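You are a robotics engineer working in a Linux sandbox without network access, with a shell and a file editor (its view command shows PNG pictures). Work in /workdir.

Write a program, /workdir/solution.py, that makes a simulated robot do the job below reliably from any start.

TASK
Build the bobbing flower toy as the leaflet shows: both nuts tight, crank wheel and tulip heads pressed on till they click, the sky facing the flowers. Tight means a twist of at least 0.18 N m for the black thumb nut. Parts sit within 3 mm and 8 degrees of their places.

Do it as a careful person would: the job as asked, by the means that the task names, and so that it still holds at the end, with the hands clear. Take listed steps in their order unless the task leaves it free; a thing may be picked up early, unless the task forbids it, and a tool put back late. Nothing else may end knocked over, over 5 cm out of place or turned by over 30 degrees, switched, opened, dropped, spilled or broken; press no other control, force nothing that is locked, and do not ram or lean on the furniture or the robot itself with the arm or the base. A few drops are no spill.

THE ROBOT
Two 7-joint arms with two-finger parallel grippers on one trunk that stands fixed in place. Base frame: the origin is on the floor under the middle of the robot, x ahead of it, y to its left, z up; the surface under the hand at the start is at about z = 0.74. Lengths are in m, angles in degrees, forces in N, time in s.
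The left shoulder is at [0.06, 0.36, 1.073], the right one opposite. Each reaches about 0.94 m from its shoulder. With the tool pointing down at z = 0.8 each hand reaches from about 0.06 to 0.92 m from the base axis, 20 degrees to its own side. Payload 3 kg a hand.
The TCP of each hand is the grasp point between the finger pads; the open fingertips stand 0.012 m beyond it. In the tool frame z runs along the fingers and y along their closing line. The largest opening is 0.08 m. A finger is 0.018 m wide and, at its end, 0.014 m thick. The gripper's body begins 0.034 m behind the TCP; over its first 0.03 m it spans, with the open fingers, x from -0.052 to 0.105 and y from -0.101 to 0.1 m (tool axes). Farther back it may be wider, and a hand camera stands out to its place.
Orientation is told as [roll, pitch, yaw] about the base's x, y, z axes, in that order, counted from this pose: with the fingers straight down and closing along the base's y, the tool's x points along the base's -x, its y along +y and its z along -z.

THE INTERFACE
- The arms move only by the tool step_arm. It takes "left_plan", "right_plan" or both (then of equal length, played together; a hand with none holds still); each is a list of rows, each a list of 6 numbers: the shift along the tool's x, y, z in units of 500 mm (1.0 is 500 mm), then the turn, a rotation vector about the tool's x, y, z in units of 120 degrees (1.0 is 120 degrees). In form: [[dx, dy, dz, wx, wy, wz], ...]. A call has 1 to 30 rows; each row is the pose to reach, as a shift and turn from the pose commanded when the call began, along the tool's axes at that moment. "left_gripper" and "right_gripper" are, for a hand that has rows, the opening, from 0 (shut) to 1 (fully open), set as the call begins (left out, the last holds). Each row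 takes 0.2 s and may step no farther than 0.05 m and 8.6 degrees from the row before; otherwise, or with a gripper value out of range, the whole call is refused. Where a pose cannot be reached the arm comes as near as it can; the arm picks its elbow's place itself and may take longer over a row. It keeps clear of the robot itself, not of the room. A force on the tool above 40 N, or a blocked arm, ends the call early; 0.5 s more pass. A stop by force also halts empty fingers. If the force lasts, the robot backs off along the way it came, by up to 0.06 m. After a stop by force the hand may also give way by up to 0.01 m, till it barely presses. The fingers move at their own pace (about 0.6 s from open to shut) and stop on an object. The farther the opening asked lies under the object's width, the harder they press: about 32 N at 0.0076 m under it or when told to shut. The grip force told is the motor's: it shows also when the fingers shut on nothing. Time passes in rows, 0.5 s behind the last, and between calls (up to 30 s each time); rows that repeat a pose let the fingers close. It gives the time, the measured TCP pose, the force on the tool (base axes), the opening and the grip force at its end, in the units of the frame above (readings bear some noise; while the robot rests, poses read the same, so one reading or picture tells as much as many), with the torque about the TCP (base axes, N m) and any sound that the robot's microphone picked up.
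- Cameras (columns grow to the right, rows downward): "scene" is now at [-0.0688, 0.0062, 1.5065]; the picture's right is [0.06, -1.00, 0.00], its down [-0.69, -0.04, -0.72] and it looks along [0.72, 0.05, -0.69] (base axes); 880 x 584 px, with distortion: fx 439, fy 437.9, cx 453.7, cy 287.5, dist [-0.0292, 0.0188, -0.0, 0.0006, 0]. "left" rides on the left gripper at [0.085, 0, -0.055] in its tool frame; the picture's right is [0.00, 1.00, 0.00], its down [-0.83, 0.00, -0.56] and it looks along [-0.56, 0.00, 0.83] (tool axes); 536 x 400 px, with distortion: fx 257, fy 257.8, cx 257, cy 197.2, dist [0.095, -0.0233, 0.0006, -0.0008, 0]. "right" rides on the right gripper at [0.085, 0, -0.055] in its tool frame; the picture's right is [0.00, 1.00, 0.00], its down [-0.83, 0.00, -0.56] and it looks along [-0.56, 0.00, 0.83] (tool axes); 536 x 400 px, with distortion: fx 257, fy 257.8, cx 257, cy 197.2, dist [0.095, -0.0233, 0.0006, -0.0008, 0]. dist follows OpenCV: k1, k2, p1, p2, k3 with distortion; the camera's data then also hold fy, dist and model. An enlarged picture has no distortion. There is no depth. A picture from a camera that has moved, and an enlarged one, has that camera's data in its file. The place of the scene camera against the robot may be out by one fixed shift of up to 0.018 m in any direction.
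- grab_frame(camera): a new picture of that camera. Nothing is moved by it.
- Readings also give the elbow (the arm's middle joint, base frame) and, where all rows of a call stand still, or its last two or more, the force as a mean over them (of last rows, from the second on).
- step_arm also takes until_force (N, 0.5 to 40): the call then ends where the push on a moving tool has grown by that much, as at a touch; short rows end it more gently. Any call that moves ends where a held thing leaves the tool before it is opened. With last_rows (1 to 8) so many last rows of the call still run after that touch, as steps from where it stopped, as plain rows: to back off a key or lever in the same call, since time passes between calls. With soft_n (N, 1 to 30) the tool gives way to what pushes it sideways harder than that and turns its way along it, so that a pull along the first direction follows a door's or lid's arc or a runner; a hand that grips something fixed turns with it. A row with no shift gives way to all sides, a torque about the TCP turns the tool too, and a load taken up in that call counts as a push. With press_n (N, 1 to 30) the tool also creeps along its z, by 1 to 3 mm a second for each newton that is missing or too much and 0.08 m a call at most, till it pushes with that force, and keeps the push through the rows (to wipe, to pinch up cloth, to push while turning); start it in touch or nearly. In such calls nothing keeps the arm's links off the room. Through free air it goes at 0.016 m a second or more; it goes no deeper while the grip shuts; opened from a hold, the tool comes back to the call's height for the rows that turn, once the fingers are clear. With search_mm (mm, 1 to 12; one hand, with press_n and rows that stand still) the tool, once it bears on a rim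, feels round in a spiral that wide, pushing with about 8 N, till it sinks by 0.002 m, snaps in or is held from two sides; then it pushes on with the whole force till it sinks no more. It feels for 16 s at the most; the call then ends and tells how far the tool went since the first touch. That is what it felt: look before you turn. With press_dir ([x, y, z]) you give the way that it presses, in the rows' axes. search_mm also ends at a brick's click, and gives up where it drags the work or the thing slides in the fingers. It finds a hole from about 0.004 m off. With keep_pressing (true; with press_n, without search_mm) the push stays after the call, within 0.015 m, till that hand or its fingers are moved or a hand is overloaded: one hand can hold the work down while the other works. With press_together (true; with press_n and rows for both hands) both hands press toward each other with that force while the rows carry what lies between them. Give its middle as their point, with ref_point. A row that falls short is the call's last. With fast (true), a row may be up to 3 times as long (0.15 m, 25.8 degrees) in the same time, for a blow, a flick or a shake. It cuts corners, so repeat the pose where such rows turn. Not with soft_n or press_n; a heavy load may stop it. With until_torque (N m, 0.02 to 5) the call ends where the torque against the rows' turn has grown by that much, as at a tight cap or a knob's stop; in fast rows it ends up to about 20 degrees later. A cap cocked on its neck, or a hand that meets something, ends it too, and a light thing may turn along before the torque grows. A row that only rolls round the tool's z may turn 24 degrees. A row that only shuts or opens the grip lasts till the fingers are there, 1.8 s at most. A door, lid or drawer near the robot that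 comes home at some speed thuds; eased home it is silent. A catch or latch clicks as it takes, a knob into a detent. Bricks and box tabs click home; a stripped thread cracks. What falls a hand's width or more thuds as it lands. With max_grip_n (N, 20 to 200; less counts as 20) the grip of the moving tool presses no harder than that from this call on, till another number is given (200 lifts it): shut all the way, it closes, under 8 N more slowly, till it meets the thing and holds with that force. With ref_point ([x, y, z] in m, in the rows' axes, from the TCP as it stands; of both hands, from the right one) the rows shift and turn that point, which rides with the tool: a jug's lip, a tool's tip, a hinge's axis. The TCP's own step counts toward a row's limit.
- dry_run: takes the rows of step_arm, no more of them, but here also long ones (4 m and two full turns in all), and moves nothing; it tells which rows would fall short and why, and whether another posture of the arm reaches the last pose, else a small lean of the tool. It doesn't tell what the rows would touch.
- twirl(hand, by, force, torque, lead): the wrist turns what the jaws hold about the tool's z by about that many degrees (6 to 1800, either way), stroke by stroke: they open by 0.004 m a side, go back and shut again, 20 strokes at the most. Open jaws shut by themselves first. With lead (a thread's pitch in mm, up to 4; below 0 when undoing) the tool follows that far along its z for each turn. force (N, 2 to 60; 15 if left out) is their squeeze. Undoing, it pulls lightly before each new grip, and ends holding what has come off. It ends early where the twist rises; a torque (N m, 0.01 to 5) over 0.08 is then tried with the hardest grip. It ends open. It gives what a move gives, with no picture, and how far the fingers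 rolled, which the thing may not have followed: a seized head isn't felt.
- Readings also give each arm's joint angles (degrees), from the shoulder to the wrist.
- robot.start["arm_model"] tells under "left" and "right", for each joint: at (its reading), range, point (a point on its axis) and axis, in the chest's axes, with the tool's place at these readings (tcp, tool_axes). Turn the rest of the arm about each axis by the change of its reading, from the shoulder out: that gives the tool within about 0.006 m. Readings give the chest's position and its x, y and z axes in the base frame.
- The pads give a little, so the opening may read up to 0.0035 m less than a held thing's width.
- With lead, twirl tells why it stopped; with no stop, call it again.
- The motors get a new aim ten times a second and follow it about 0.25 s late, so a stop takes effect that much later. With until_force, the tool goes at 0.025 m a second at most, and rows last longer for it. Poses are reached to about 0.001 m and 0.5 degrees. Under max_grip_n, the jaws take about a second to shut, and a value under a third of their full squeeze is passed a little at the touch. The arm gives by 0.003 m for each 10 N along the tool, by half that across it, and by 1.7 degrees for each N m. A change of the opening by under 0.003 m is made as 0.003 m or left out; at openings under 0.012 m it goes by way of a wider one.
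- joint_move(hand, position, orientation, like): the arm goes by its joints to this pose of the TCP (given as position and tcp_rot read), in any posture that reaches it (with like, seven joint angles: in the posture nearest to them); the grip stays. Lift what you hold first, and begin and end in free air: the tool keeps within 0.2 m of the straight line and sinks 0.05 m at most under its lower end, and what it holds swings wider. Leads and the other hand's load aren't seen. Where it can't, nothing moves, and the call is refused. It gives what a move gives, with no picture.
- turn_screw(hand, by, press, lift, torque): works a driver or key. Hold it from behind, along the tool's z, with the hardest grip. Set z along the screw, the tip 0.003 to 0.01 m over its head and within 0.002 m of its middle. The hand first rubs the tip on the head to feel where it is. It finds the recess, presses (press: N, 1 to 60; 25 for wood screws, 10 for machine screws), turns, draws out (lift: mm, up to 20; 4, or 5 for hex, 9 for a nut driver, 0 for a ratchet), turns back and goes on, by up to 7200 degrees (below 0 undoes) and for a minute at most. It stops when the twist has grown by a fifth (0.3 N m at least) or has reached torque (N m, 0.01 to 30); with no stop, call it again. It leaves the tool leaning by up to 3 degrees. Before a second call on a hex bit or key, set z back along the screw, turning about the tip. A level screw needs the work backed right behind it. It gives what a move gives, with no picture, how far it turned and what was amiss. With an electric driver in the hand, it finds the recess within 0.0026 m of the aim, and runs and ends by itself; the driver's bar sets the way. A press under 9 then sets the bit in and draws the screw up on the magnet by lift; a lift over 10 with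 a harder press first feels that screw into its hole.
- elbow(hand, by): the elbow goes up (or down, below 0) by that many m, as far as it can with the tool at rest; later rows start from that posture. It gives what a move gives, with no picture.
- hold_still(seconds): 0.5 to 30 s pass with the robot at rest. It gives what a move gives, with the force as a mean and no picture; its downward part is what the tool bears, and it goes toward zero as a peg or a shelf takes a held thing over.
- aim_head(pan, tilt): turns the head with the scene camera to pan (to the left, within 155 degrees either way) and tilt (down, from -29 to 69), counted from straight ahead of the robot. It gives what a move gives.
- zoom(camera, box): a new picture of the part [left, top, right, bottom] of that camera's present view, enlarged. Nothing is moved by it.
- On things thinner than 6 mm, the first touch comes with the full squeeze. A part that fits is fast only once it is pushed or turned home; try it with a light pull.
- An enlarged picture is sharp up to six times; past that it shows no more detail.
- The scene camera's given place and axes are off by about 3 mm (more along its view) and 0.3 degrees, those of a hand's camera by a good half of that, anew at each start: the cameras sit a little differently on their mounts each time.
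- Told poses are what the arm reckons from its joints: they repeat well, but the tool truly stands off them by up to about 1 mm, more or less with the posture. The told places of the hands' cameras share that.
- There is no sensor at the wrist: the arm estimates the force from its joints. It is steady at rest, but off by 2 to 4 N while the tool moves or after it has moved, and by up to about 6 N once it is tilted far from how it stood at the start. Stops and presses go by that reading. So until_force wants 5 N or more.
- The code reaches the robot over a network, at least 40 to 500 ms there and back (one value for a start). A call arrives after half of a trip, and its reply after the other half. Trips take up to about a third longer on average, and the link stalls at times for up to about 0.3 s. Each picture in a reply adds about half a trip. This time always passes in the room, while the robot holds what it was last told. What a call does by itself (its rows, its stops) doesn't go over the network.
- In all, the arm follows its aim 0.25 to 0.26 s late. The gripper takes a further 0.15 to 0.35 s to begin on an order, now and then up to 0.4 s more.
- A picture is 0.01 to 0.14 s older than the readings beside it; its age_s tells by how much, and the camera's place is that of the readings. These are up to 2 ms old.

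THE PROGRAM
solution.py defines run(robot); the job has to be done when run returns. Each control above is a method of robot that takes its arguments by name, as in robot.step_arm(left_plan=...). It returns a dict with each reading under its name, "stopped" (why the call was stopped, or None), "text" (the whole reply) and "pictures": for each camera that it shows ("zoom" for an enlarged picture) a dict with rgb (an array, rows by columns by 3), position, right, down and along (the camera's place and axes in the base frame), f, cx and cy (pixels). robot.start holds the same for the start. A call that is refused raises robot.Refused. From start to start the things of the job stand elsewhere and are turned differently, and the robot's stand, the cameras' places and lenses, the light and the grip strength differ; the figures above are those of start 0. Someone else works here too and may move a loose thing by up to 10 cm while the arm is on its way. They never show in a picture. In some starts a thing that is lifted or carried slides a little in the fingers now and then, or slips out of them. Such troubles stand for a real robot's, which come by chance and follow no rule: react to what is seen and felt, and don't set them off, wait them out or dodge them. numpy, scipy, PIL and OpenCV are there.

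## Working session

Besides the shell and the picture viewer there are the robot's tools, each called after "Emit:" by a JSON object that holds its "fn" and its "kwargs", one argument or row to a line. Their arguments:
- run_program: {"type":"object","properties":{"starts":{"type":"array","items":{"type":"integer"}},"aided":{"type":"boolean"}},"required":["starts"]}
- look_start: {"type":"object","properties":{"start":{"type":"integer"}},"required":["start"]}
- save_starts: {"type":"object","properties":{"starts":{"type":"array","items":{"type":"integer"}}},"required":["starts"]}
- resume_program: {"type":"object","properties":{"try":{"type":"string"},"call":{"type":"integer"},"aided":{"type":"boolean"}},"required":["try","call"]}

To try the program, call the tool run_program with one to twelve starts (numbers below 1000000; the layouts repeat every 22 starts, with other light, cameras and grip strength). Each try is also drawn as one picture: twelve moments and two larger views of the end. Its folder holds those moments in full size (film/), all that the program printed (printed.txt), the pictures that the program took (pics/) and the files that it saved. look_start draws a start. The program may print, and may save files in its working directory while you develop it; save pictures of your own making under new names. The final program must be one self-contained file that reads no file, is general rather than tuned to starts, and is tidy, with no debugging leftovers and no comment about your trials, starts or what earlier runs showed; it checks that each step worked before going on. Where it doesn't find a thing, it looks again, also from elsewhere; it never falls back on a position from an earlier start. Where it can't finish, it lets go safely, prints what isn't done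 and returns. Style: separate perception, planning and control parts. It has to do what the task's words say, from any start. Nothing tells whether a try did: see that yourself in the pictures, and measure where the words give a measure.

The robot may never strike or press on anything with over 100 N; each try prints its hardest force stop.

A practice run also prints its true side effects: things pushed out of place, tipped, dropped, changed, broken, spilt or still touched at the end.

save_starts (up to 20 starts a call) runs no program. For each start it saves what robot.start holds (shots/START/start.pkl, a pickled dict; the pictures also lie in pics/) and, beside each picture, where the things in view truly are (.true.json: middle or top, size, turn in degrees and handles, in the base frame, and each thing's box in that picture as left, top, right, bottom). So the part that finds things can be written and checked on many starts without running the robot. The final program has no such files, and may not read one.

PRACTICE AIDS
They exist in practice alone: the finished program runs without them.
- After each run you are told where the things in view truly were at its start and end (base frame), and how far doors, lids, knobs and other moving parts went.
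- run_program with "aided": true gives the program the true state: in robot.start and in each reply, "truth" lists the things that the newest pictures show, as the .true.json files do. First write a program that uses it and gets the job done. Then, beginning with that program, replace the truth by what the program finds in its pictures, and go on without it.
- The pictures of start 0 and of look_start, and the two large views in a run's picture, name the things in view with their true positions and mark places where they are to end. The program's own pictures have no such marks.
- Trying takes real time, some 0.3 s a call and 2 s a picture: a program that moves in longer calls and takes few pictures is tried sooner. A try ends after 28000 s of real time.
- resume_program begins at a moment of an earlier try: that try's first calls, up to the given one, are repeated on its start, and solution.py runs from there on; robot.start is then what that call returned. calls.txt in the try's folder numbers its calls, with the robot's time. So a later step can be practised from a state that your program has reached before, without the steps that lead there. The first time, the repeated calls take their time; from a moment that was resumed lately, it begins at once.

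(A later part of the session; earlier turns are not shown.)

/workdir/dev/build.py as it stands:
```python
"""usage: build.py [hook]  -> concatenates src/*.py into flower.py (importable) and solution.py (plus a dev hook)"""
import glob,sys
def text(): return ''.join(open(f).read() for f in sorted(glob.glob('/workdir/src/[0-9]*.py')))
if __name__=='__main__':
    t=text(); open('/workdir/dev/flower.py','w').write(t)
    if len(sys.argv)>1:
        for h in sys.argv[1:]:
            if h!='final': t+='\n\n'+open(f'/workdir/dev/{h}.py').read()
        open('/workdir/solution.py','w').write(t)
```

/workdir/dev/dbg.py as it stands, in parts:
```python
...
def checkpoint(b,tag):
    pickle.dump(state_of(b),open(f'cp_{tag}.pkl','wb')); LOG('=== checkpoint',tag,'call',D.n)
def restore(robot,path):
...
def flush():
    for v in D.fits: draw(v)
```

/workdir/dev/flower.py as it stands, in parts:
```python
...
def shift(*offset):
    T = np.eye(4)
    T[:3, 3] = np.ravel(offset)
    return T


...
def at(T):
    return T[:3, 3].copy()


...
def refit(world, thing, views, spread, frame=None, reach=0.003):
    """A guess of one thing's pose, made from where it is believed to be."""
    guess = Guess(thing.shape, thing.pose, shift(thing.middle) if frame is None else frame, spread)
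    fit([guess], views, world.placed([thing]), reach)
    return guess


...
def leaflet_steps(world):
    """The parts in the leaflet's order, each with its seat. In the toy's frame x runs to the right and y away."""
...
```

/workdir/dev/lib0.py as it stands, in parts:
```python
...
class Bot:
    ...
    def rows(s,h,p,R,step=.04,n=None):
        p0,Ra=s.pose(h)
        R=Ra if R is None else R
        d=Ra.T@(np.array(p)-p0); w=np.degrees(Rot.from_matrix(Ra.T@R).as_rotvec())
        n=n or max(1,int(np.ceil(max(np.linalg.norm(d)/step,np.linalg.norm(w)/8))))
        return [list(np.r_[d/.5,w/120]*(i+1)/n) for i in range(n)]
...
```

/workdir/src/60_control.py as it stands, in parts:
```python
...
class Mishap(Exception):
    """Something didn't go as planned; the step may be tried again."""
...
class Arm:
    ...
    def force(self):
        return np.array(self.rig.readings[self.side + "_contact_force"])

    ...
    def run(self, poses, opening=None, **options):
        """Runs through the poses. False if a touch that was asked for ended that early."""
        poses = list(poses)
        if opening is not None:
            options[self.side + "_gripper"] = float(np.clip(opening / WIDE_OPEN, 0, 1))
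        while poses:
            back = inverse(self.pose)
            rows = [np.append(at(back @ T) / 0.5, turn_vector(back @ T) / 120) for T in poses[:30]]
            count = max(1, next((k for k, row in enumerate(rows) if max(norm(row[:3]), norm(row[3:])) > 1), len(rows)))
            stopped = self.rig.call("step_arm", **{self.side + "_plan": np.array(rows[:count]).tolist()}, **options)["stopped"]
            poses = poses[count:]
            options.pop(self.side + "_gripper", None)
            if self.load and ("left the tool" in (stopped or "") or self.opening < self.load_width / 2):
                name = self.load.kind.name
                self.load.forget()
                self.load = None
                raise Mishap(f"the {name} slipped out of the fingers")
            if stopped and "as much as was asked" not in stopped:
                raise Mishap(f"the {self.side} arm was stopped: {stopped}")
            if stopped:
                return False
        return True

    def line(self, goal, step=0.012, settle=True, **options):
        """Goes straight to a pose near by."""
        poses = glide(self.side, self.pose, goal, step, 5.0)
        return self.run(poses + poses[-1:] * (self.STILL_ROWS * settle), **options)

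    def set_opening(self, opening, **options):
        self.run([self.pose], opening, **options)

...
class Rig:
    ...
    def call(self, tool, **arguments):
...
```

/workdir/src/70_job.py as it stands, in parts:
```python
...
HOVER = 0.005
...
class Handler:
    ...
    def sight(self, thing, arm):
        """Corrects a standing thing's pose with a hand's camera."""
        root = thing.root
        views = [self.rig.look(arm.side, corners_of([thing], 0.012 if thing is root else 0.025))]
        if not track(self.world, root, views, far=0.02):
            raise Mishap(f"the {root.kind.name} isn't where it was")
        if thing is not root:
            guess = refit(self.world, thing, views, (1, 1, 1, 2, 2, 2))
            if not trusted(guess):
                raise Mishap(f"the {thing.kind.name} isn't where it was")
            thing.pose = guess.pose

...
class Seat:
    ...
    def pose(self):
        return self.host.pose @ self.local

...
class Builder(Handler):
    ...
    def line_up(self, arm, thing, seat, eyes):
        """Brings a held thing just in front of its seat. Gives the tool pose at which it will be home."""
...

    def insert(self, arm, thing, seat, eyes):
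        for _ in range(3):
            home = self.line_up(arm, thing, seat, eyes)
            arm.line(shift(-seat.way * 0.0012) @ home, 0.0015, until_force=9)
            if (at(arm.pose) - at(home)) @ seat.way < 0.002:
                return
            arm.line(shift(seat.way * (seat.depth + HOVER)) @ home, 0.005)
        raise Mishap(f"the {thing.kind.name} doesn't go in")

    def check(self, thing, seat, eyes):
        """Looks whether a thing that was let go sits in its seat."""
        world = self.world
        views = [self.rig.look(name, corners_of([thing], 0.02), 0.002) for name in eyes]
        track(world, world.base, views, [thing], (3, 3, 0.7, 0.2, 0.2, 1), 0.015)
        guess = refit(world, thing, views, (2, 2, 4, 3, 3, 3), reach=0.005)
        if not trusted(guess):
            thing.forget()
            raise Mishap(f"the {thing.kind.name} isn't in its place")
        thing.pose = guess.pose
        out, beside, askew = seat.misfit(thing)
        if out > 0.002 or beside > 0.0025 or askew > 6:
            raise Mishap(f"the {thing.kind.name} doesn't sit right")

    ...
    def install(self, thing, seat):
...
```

View /workdir/pics/a.png

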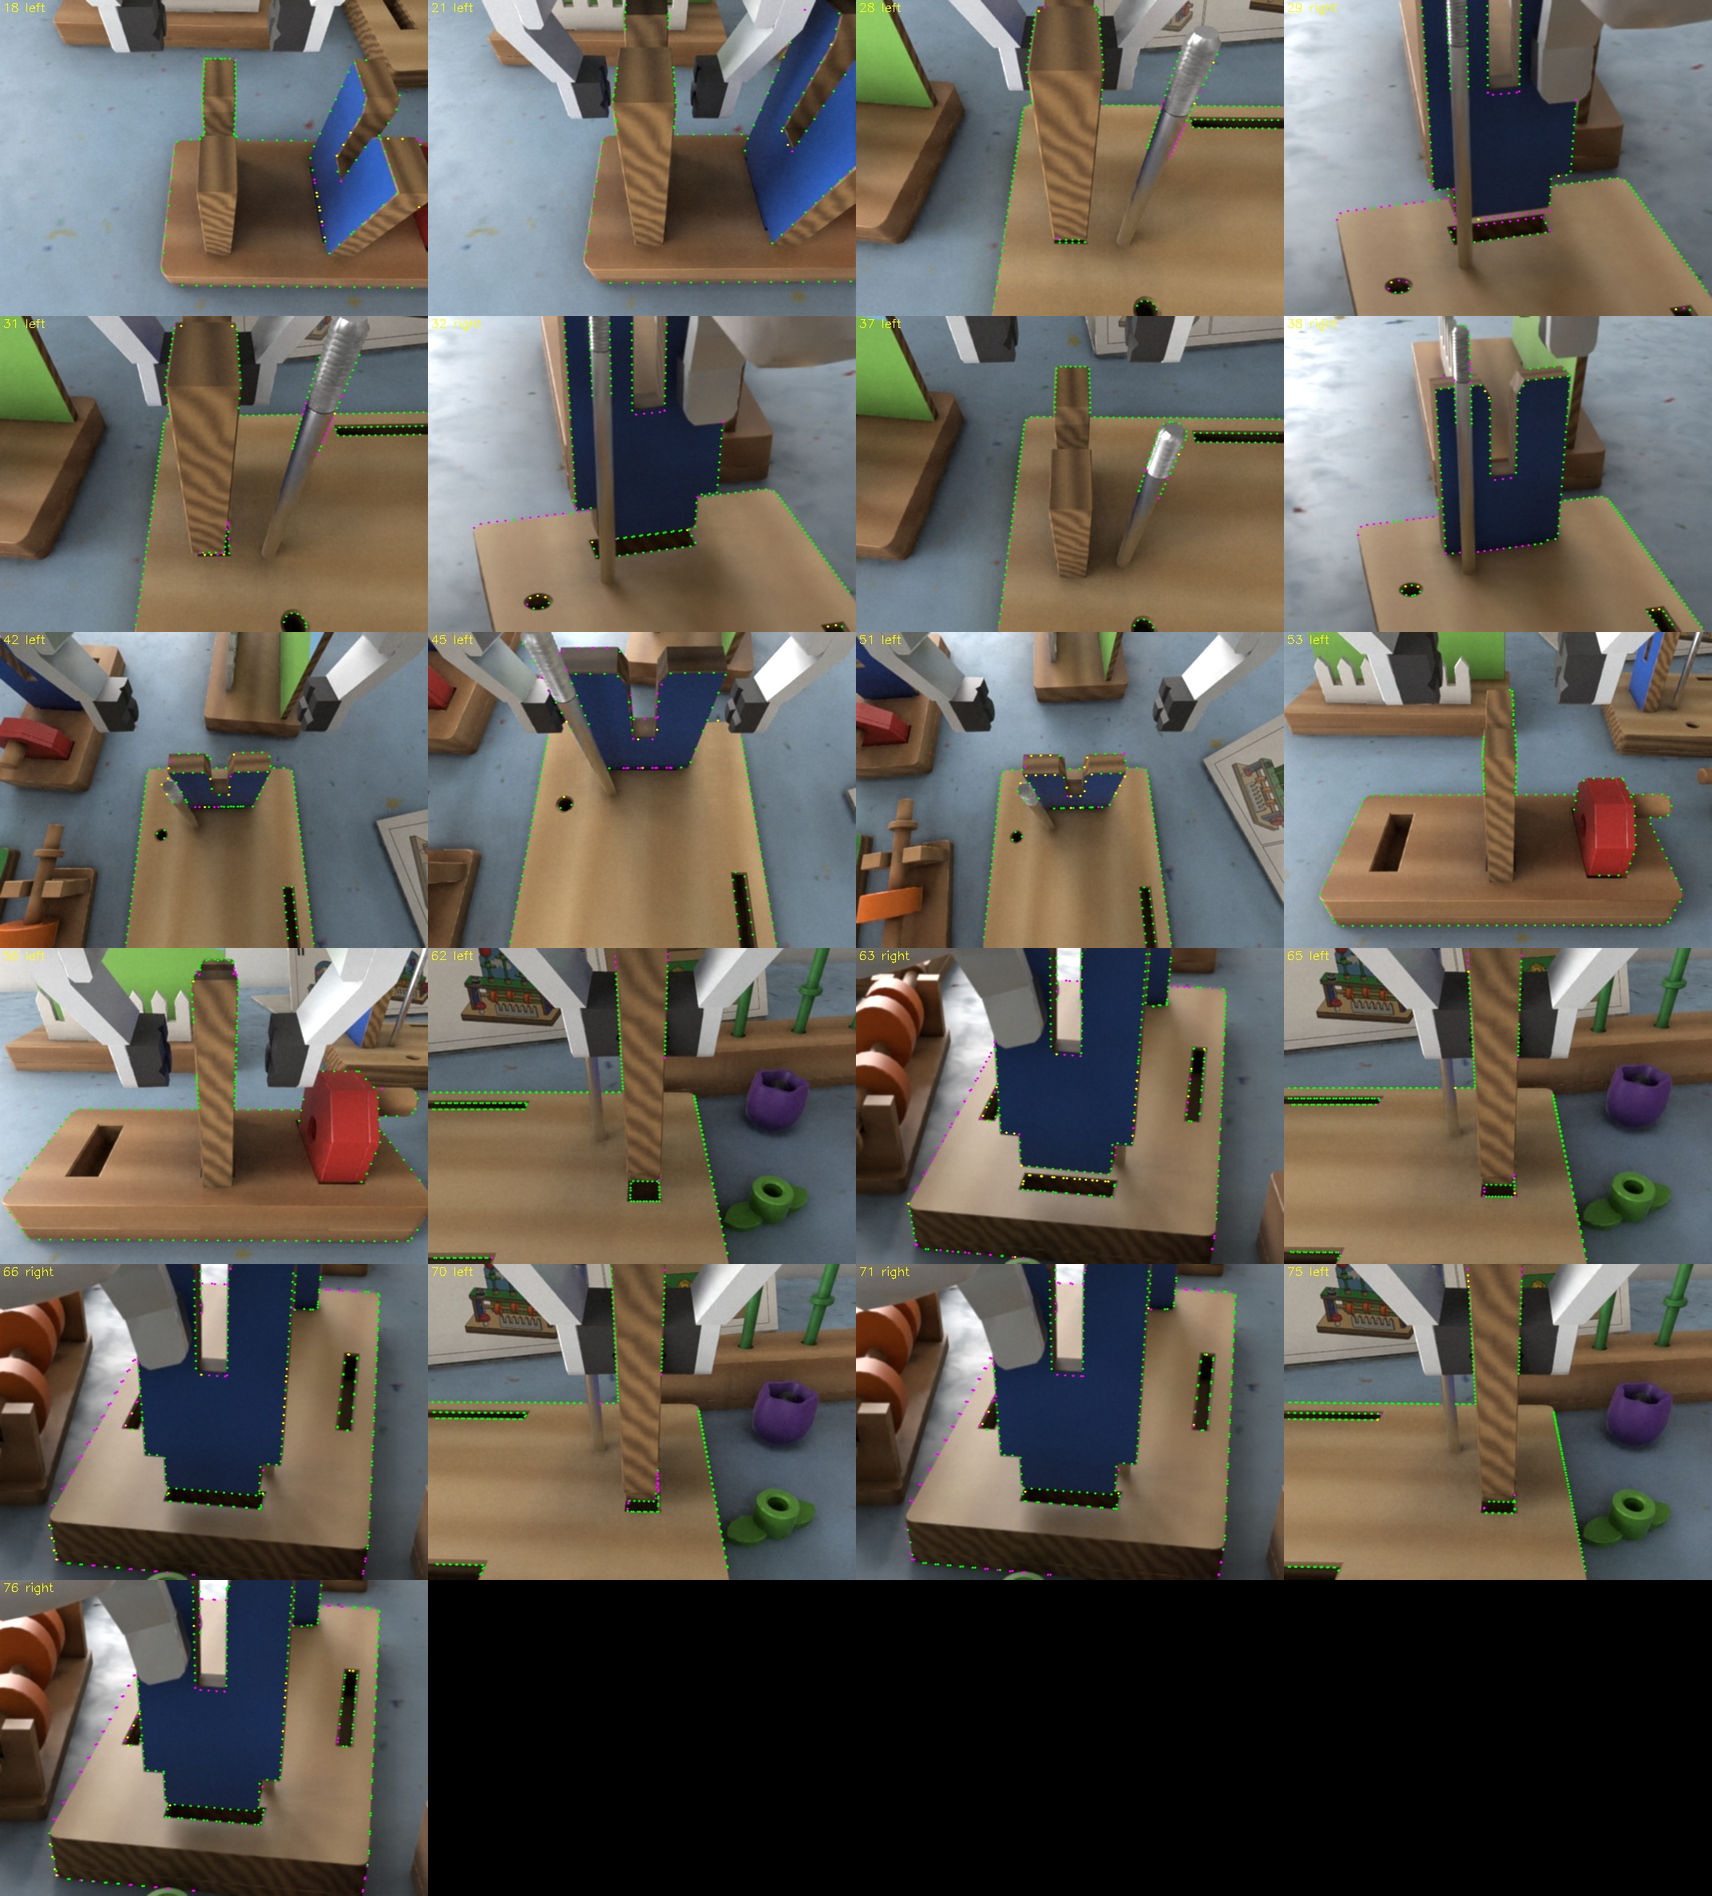

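```bash
cd /workdir && python - <<'E'
p='src/70_job.py'; s=open(p).read()
a=s.index('    def insert(self, arm'); b=s.index('    def check(self')
s=s[:a]+'''    def insert(self, arm, thing, seat, eyes):
        for _ in range(3):
            home = self.line_up(arm, thing, seat, eyes)
            arm.line(shift(-seat.way * 0.0012) @ home, 0.0015, until_force=7)
            if (at(arm.pose) - at(home)) @ seat.way > 0.002:
                arm.press(-seat.way, 9, search_mm=3)
            if (at(arm.pose) - at(home)) @ seat.way < 0.002:
                return
            arm.line(shift(seat.way * (seat.depth + HOVER)) @ home, 0.005)
        raise Mishap(f"the {thing.kind.name} doesn't go in")

'''+s[b:]
open(p,'w').write(s)
p='src/60_control.py'; s=open(p).read()
s=s.replace('''    def set_opening(self''','''    def press(self, way, force, rows=5, **options):
        """Creeps along a way till the tool pushes with that force."""
        self.run([self.pose] * rows, press_n=force, press_dir=(way @ self.pose[:3, :3]).tolist(), **options)

    def set_opening(self''')
open(p,'w').write(s)
E
cat > dev/t2.py <<'E'
def run(robot):
    b=restore(robot,'/workdir/runs/020_start0/cp_slid.pkl'); w=b.world
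    try:
        for k,(t,s) in enumerate(list(leaflet_steps(w))[:4]):
            if k<1: continue
            b.install(t,s); checkpoint(b,f'i{k}')
    except Mishap as e: print('MISHAP',e)
    finally: flush()
E
python dev/build.py dbg t2; cat /tmp/dry16.txt
```

```text
0: wal:L wal:L[12s] cam:L dec:L <[0.72, 0.044] -91 d60 0.592/0.659> nut:L nut:R cra:LR(2)[9s] sho:R med:R lon:R lea:R lea:L lea:R pur:R red:R yel:R <pull 14 B [5, -30] -91>
1: wal:L wal:L[11s] cam:L dec:R <[0.734, 0.041] -91 d56 0.606/0.670> nut:L nut:R cra:LR(2)[14s] sho:R med:R lon:R lea:R lea:R lea:R pur:R(2) red:R yel:R <pull 20 B [0, -40] -91>
2: wal:L wal:L[9s] cam:R dec:R <[0.748, -0.004] -87 d27 0.629/0.673> nut:L nut:R cra:LR(2) sho:R med:R lon:R lea:R lea:R lea:R pur:R(2) red:R yel:R <pull 7 B [-25, -60] -93>
3: wal:L wal:L[9s] cam:R dec:R <[0.723, 0.037] -90 d54 0.595/0.660> nut:L nut:R cra:LR(2)[7s] sho:R med:R lon:R lea:R lea:R lea:R pur:R(2) red:R yel:R <pull 20 B [0, -60] -90>
4: wal:L wal:L[9s] cam:R dec:L <[0.738, 0.02] -93 d46 0.619/0.662> nut:L nut:R cra:LR(2) sho:R med:R lon:R lea:R lea:R lea:R pur:R red:R yel:R <pull 3 B [-5, -40] -93>
```

Emit:
{"fn": "resume_program", "kwargs": {
  "try": "020_start0",
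  "call": 51
}}

```text
start 0: the program ran to its end; ended at 165 s after 16 calls; force stops 0; side effects: toy wall1 is still touched; picture: runs/021_start0/film.png
truly, at the start (base frame, m): crank toy base middle [0.785, 0.074, 0.798], turned -91.0 degrees; blue side wall middle [0.634, 0.351, 0.791], turned -95.0 degrees; blue side wall middle [0.628, 0.293, 0.791], turned -95.0 degrees; camshaft middle [0.658, 0.033, 0.773], turned 99.0 degrees; green deck middle [0.579, 0.025, 0.753], turned -91.0 degrees; medium green stem middle [0.867, -0.256, 0.809], turned -90.0 degrees; leaf pair middle [0.739, -0.136, 0.747], turned -75.0 degrees; long green stem middle [0.867, -0.164, 0.821], turned -90.0 degrees; leaf pair middle [0.551, -0.146, 0.747], turned -109.0 degrees; short green stem middle [0.867, -0.21, 0.798], turned -90.0 degrees; leaf pair middle [0.624, -0.319, 0.747], turned -56.0 degrees; red toadstool middle [0.867, -0.118, 0.784], turned -90.0 degrees; white fence middle [0.805, 0.37, 0.775], turned -97.0 degrees; sky board middle [0.867, 0.363, 0.852], turned -97.0 degrees; black thumb nut middle [0.627, -0.156, 0.748], turned -71.0 degrees; black thumb nut middle [0.619, -0.235, 0.748], turned -107.0 degrees
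truly, at the end (base frame, m): crank toy base middle [0.775, 0.033, 0.798], turned -99.0 degrees; blue side wall middle [0.794, 0.147, 0.789], turned -100.0 degrees; blue side wall middle [0.757, -0.081, 0.789], turned -98.0 degrees; camshaft middle [0.658, 0.033, 0.773], turned 99.0 degrees; green deck middle [0.579, 0.025, 0.753], turned -91.0 degrees; medium green stem middle [0.867, -0.256, 0.809], turned -90.0 degrees; leaf pair middle [0.739, -0.136, 0.747], turned -75.0 degrees; long green stem middle [0.867, -0.164, 0.821], turned -90.0 degrees; leaf pair middle [0.551, -0.146, 0.747], turned -109.0 degrees; short green stem middle [0.867, -0.21, 0.798], turned -90.0 degrees; leaf pair middle [0.624, -0.319, 0.747], turned -56.0 degrees; red toadstool middle [0.867, -0.118, 0.784], turned -90.0 degrees; white fence middle [0.805, 0.37, 0.775], turned -97.0 degrees; sky board middle [0.867, 0.363, 0.852], turned -97.0 degrees; black thumb nut middle [0.627, -0.156, 0.748], turned -71.0 degrees; black thumb nut middle [0.619, -0.235, 0.748], turned -107.0 degrees
MISHAP the left arm was stopped: stopped in row 5 (left hand): it sank and bears again, or is held from two sides; the commanded pose is now the measured one
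```

```bash
cd /workdir && tail -n 8 runs/021_start0/log.txt | cut -c1-900
```

```text
[64 77s]     fit [63, 64] grp s0.84 n273 d[-1.  -0.7 -0.4  0.  -0.   0.2] {'right': [0.4, 0.1, -0.7]}
[64 77s]     fit [63, 64] wall s0.86 n189 d[ 1.1 -0.8 -1.8  0.4  0.2  1.4] {'right': [-0.8, 1.7, -0.3]}
[64 77s]     fit [63, 64] wall s0.84 n189 d[-0.5  0.   1.  -0.1  0.  -0.3] | grp s0.82 n264 d[-0.3  0.1  0.3  0.   0.1 -0. ] {'right': [0.0, 0.5, -0.6]}
[65 78s]   step_arm left 4 {'until_force': 8} [740.3 -77.3 833.2] yaw -8 lean 16>-7 F [-0.8  0.5 -0.5] o 11.5  
[66 80s]   step_arm left 17 {'until_force': 7} [740.2 -78.1 826.4] yaw -8 lean 16>-7 F [-1.7 -0.2  1.8] o 11.5 STOP stopped in row 8 (left hand): the force on the tool changed by as much as was asked; the commanded pose now li 
[67 83s]   step_arm left 5 {'press_n': 9, 'press_dir': [0.2689046778915046, -0.0018473776869243799, 0.9631650229341528], 'search_mm': 3} [740.2 -78.3 814.2] yaw -8 lean 15>-6 F [-2.5 -0.1  2.7] o 11.5 STOP stopped in row 5 (left hand): it sank and bears again, or is held from two sides; the commanded pose is now th 
[67 83s]      TEXT left joints allow a turn about the tool's z of: [260.0, -100.0] | the left tool went since the first touch: [-0.0002, -0.0002, -0.012] | stopped in row 5 (left hand): it sank and bears again, or is held from two sides; the commanded pose is now the measured one
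[67 83s]   !! insert the left arm was stopped: stopped in row 5 (left hand): it sank and bears again, or is held from two sides; the commanded pose is now the measured one
```

```bash
cd /workdir && grep -rhoi "stopped in row [0-9]* ([a-z ]*): .*" runs/*/log.txt runs/*/printed.txt runs/*/calls.txt 2>/dev/null | sed 's/stopped in row [0-9]* ([a-z ]*): //' | cut -c1-200 | sed 's/[0-9]\+/N/g' | sort | uniq -c | sort -rn | head -20; tail -n 3 runs/021_start0/calls.txt | cut -c1-400; cat /tmp/dry16.txt | tail -n +6
```

```text
     26 the force on the tool changed by as much as was asked; the commanded pose now lies on the row's line, as far along as the tool got
     22 the force on the tool passed its limit at N N (the readings are from after the stop); the commanded pose is now the measured one
     16 the force on the tool passed its limit at N N (the readings are from after the stop); the commanded pose is now the me
      9 the held thing left the tool; the commanded pose is now the measured one
      3 the force on the tool changed by as much as was asked; the commanded pose now l 
      3 it sank and bears again, or is held from two sides; the commanded pose is now the measured one
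      2 the force on the tool passed its limit at N N (the readings are from after the stop); the commanded pose is now the mea
      2 the force on the tool changed by as much as was asked; the commanded pose now li 
      1 the held thing left the tool; the commanded pose is now the measured one 
      1 the force on the tool passed its limit at N N (the readings are from after the  
      1 the force on the tool passed its limit at N N (the readings are from after the 
      1 it sank and bears again, or is held from two sides; the commanded pose is now th 
65 159.1 s step_arm
66 161.4 s step_arm
67 164.7 s step_arm
5: wal:L wal:L[8s] cam:R dec:L <[0.744, 0.044] -97 d49 0.623/0.671> nut:L nut:R cra:LR(2) sho:R med:R lon:R lea:R(2) lea:R lea:R pur:R red:R yel:R <pull 9 B [-5, -70] -91>
6: wal:L wal:L[7s] cam:R dec:R <[0.727, 0.033] -92 d56 0.603/0.659> nut:L nut:R cra:LR(2) sho:R(2) med:R lon:R lea:R lea:L lea:R pur:R red:R yel:R <pull 0 B [5, -40] -89>
7: wal:L wal:L[7s] cam:R dec:R <[0.78, 0.01] -95 d15 0.665/0.694> nut:L(2)[7s] nut:R cra:LR(3) sho:R(2) med:R lon:R lea:R lea:L lea:R pur:---[8s] red:R yel:R <pull 21 B [-25, 0] -89>
8: wal:L wal:L[8s] cam:R dec:R <[0.731, 0.012] -89 d40 0.610/0.659> nut:L nut:R cra:LR(2) sho:R med:R lon:R lea:R lea:R lea:Rv10 pur:---[7s] red:R yel:R <pull 17 B [-5, -60] -92>
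9: wal:L wal:L[9s] cam:L dec:L <[0.737, 0.042] -94 d36 0.613/0.669> nut:L nut:R cra:LR(2)[6s] sho:R med:R lon:R lea:R lea:R lea:R pur:R red:R yel:R <pull 0 B [-5, -100] -91>
```

```bash
cd /workdir && python - <<'E'
p='src/60_control.py'; s=open(p).read()
s=s.replace('''            stopped = self.rig.call("step_arm", **{self.side + "_plan": np.array(rows[:count]).tolist()}, **options)["stopped"]
''','''            reply = self.rig.call("step_arm", **{self.side + "_plan": np.array(rows[:count]).tolist()}, **options)
            stopped = reply["stopped"] or ""
''')
s=s.replace('''("left the tool" in (stopped or "") or''','''("left the tool" in stopped or''')
s=s.replace('''            if stopped and "as much as was asked" not in stopped:
''','''            if "passed its limit" in stopped or (stopped and not {"until_force", "search_mm"} & set(options)):
''')
open(p,'w').write(s)
p='src/70_job.py'; s=open(p).read()
s=s.replace("guess = refit(self.world, thing, views, (1, 1, 1, 2, 2, 2))","guess = refit(self.world, thing, views, (1, 1, 0.3, 2, 2, 2))")
open(p,'w').write(s)
E
python dev/build.py dbg t2; cat /tmp/dry16.txt | tail -n +11
```

```text
10: wal:L wal:L[11s] cam:R dec:R <[0.731, 0.034] -94 d51 0.610/0.660> nut:L nut:R cra:LR(2)[7s] sho:R med:R lon:R lea:R(2) lea:R lea:R pur:R red:R yel:R <pull 20 B [-15, -130] -94>
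11: wal:L wal:L[9s] cam:R dec:L <[0.727, 0.03] -91 d56 0.603/0.659> nut:L nut:R cra:LR(2) sho:R med:R lon:R lea:R lea:R lea:R pur:R(2) red:R yel:R <pull 0 B [0, -60] -91>
12: wal:L wal:R[12s] cam:R dec:L <[0.739, 0.029] -93 d51 0.617/0.667> nut:L nut:R cra:LR(2)[7s] sho:R med:R lon:R lea:R lea:R lea:R pur:R red:R yel:R <pull 6 B [0, -30] -90>
```

Emit:
{"fn": "resume_program", "kwargs": {
  "try": "020_start0",
  "call": 51
}}

```text
start 0: the program ran to its end; ended at 143 s after 9 calls; force stops 0; side effects: none; picture: runs/022_start0/film.png
truly, at the start (base frame, m): crank toy base middle [0.785, 0.074, 0.798], turned -91.0 degrees; blue side wall middle [0.634, 0.351, 0.791], turned -95.0 degrees; blue side wall middle [0.628, 0.293, 0.791], turned -95.0 degrees; camshaft middle [0.658, 0.033, 0.773], turned 99.0 degrees; green deck middle [0.579, 0.025, 0.753], turned -91.0 degrees; medium green stem middle [0.867, -0.256, 0.809], turned -90.0 degrees; leaf pair middle [0.739, -0.136, 0.747], turned -75.0 degrees; long green stem middle [0.867, -0.164, 0.821], turned -90.0 degrees; leaf pair middle [0.551, -0.146, 0.747], turned -109.0 degrees; short green stem middle [0.867, -0.21, 0.798], turned -90.0 degrees; leaf pair middle [0.624, -0.319, 0.747], turned -56.0 degrees; red toadstool middle [0.867, -0.118, 0.784], turned -90.0 degrees; white fence middle [0.805, 0.37, 0.775], turned -97.0 degrees; sky board middle [0.867, 0.363, 0.852], turned -97.0 degrees; black thumb nut middle [0.627, -0.156, 0.748], turned -71.0 degrees; black thumb nut middle [0.619, -0.235, 0.748], turned -107.0 degrees
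truly, at the end (base frame, m): crank toy base middle [0.776, 0.033, 0.798], turned -99.0 degrees; blue side wall middle [0.794, 0.147, 0.789], turned -100.0 degrees; blue side wall middle [0.63, 0.432, 0.747], turned -156.0 degrees; camshaft middle [0.658, 0.033, 0.773], turned 99.0 degrees; green deck middle [0.579, 0.025, 0.753], turned -91.0 degrees; medium green stem middle [0.867, -0.256, 0.809], turned -90.0 degrees; leaf pair middle [0.739, -0.136, 0.747], turned -75.0 degrees; long green stem middle [0.867, -0.164, 0.821], turned -90.0 degrees; leaf pair middle [0.551, -0.146, 0.747], turned -109.0 degrees; short green stem middle [0.867, -0.21, 0.798], turned -90.0 degrees; leaf pair middle [0.624, -0.319, 0.747], turned -56.0 degrees; red toadstool middle [0.867, -0.118, 0.784], turned -90.0 degrees; white fence middle [0.805, 0.37, 0.775], turned -97.0 degrees; sky board middle [0.867, 0.363, 0.852], turned -97.0 degrees; black thumb nut middle [0.627, -0.156, 0.748], turned -71.0 degrees; black thumb nut middle [0.619, -0.235, 0.748], turned -107.0 degrees
MISHAP the wall slipped out of the fingers
```

```bash
cd /workdir && tail -n 5 runs/022_start0/log.txt | cut -c1-300; ls runs/022_start0 runs/022_start0/film; grep -h "leftm\|left_plan" runs/022_start0/calls.txt | head -1
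```

```text
[56 7s]     fit [56] wall s0.89 n62 d[-0.7 -0.3  0.3 -0.4  0.7 -0.4] {'left': [0.1, 0.0, -0.3]}
[57 8s]   step_arm left 4 {'until_force': 8} [611.4 294.7 815.9] yaw -5 lean 15>-7 F [-2.7  0.  -1.1] o 33.9  
[58 8s]   step_arm left 1 {'left_gripper': 0.0} [611.4 294.7 815.9] yaw -5 lean 15>-7 F [-2.9  0.  -0.9] o 11.5  
[59 10s]   step_arm left 6 {} [611.6 295.  850.3] yaw -5 lean 15>-7 F [ 0.2  3.1 -2.6] o 11.5  
[60 12s]   step_arm left 25 {} [611.6 294.2 966.2] yaw -5 lean 15>-7 F [-1.8  0.4 -0.5] o 0.0 STOP stopped in row 4 (left hand): the held thing left the tool; the commanded pose is now the measured one 
runs/022_start0:
calls.txt
film
film.png
log.txt
ov
pics
printed.txt
solution.py

runs/022_start0/film:
00_123s.png
01_123s.png
02_130s.png
03_130s.png
04_130s.png
05_130s.png
06_139s.png
07_139s.png
08_139s.png
09_139s.png
10_143s.png
11_143s.png
```

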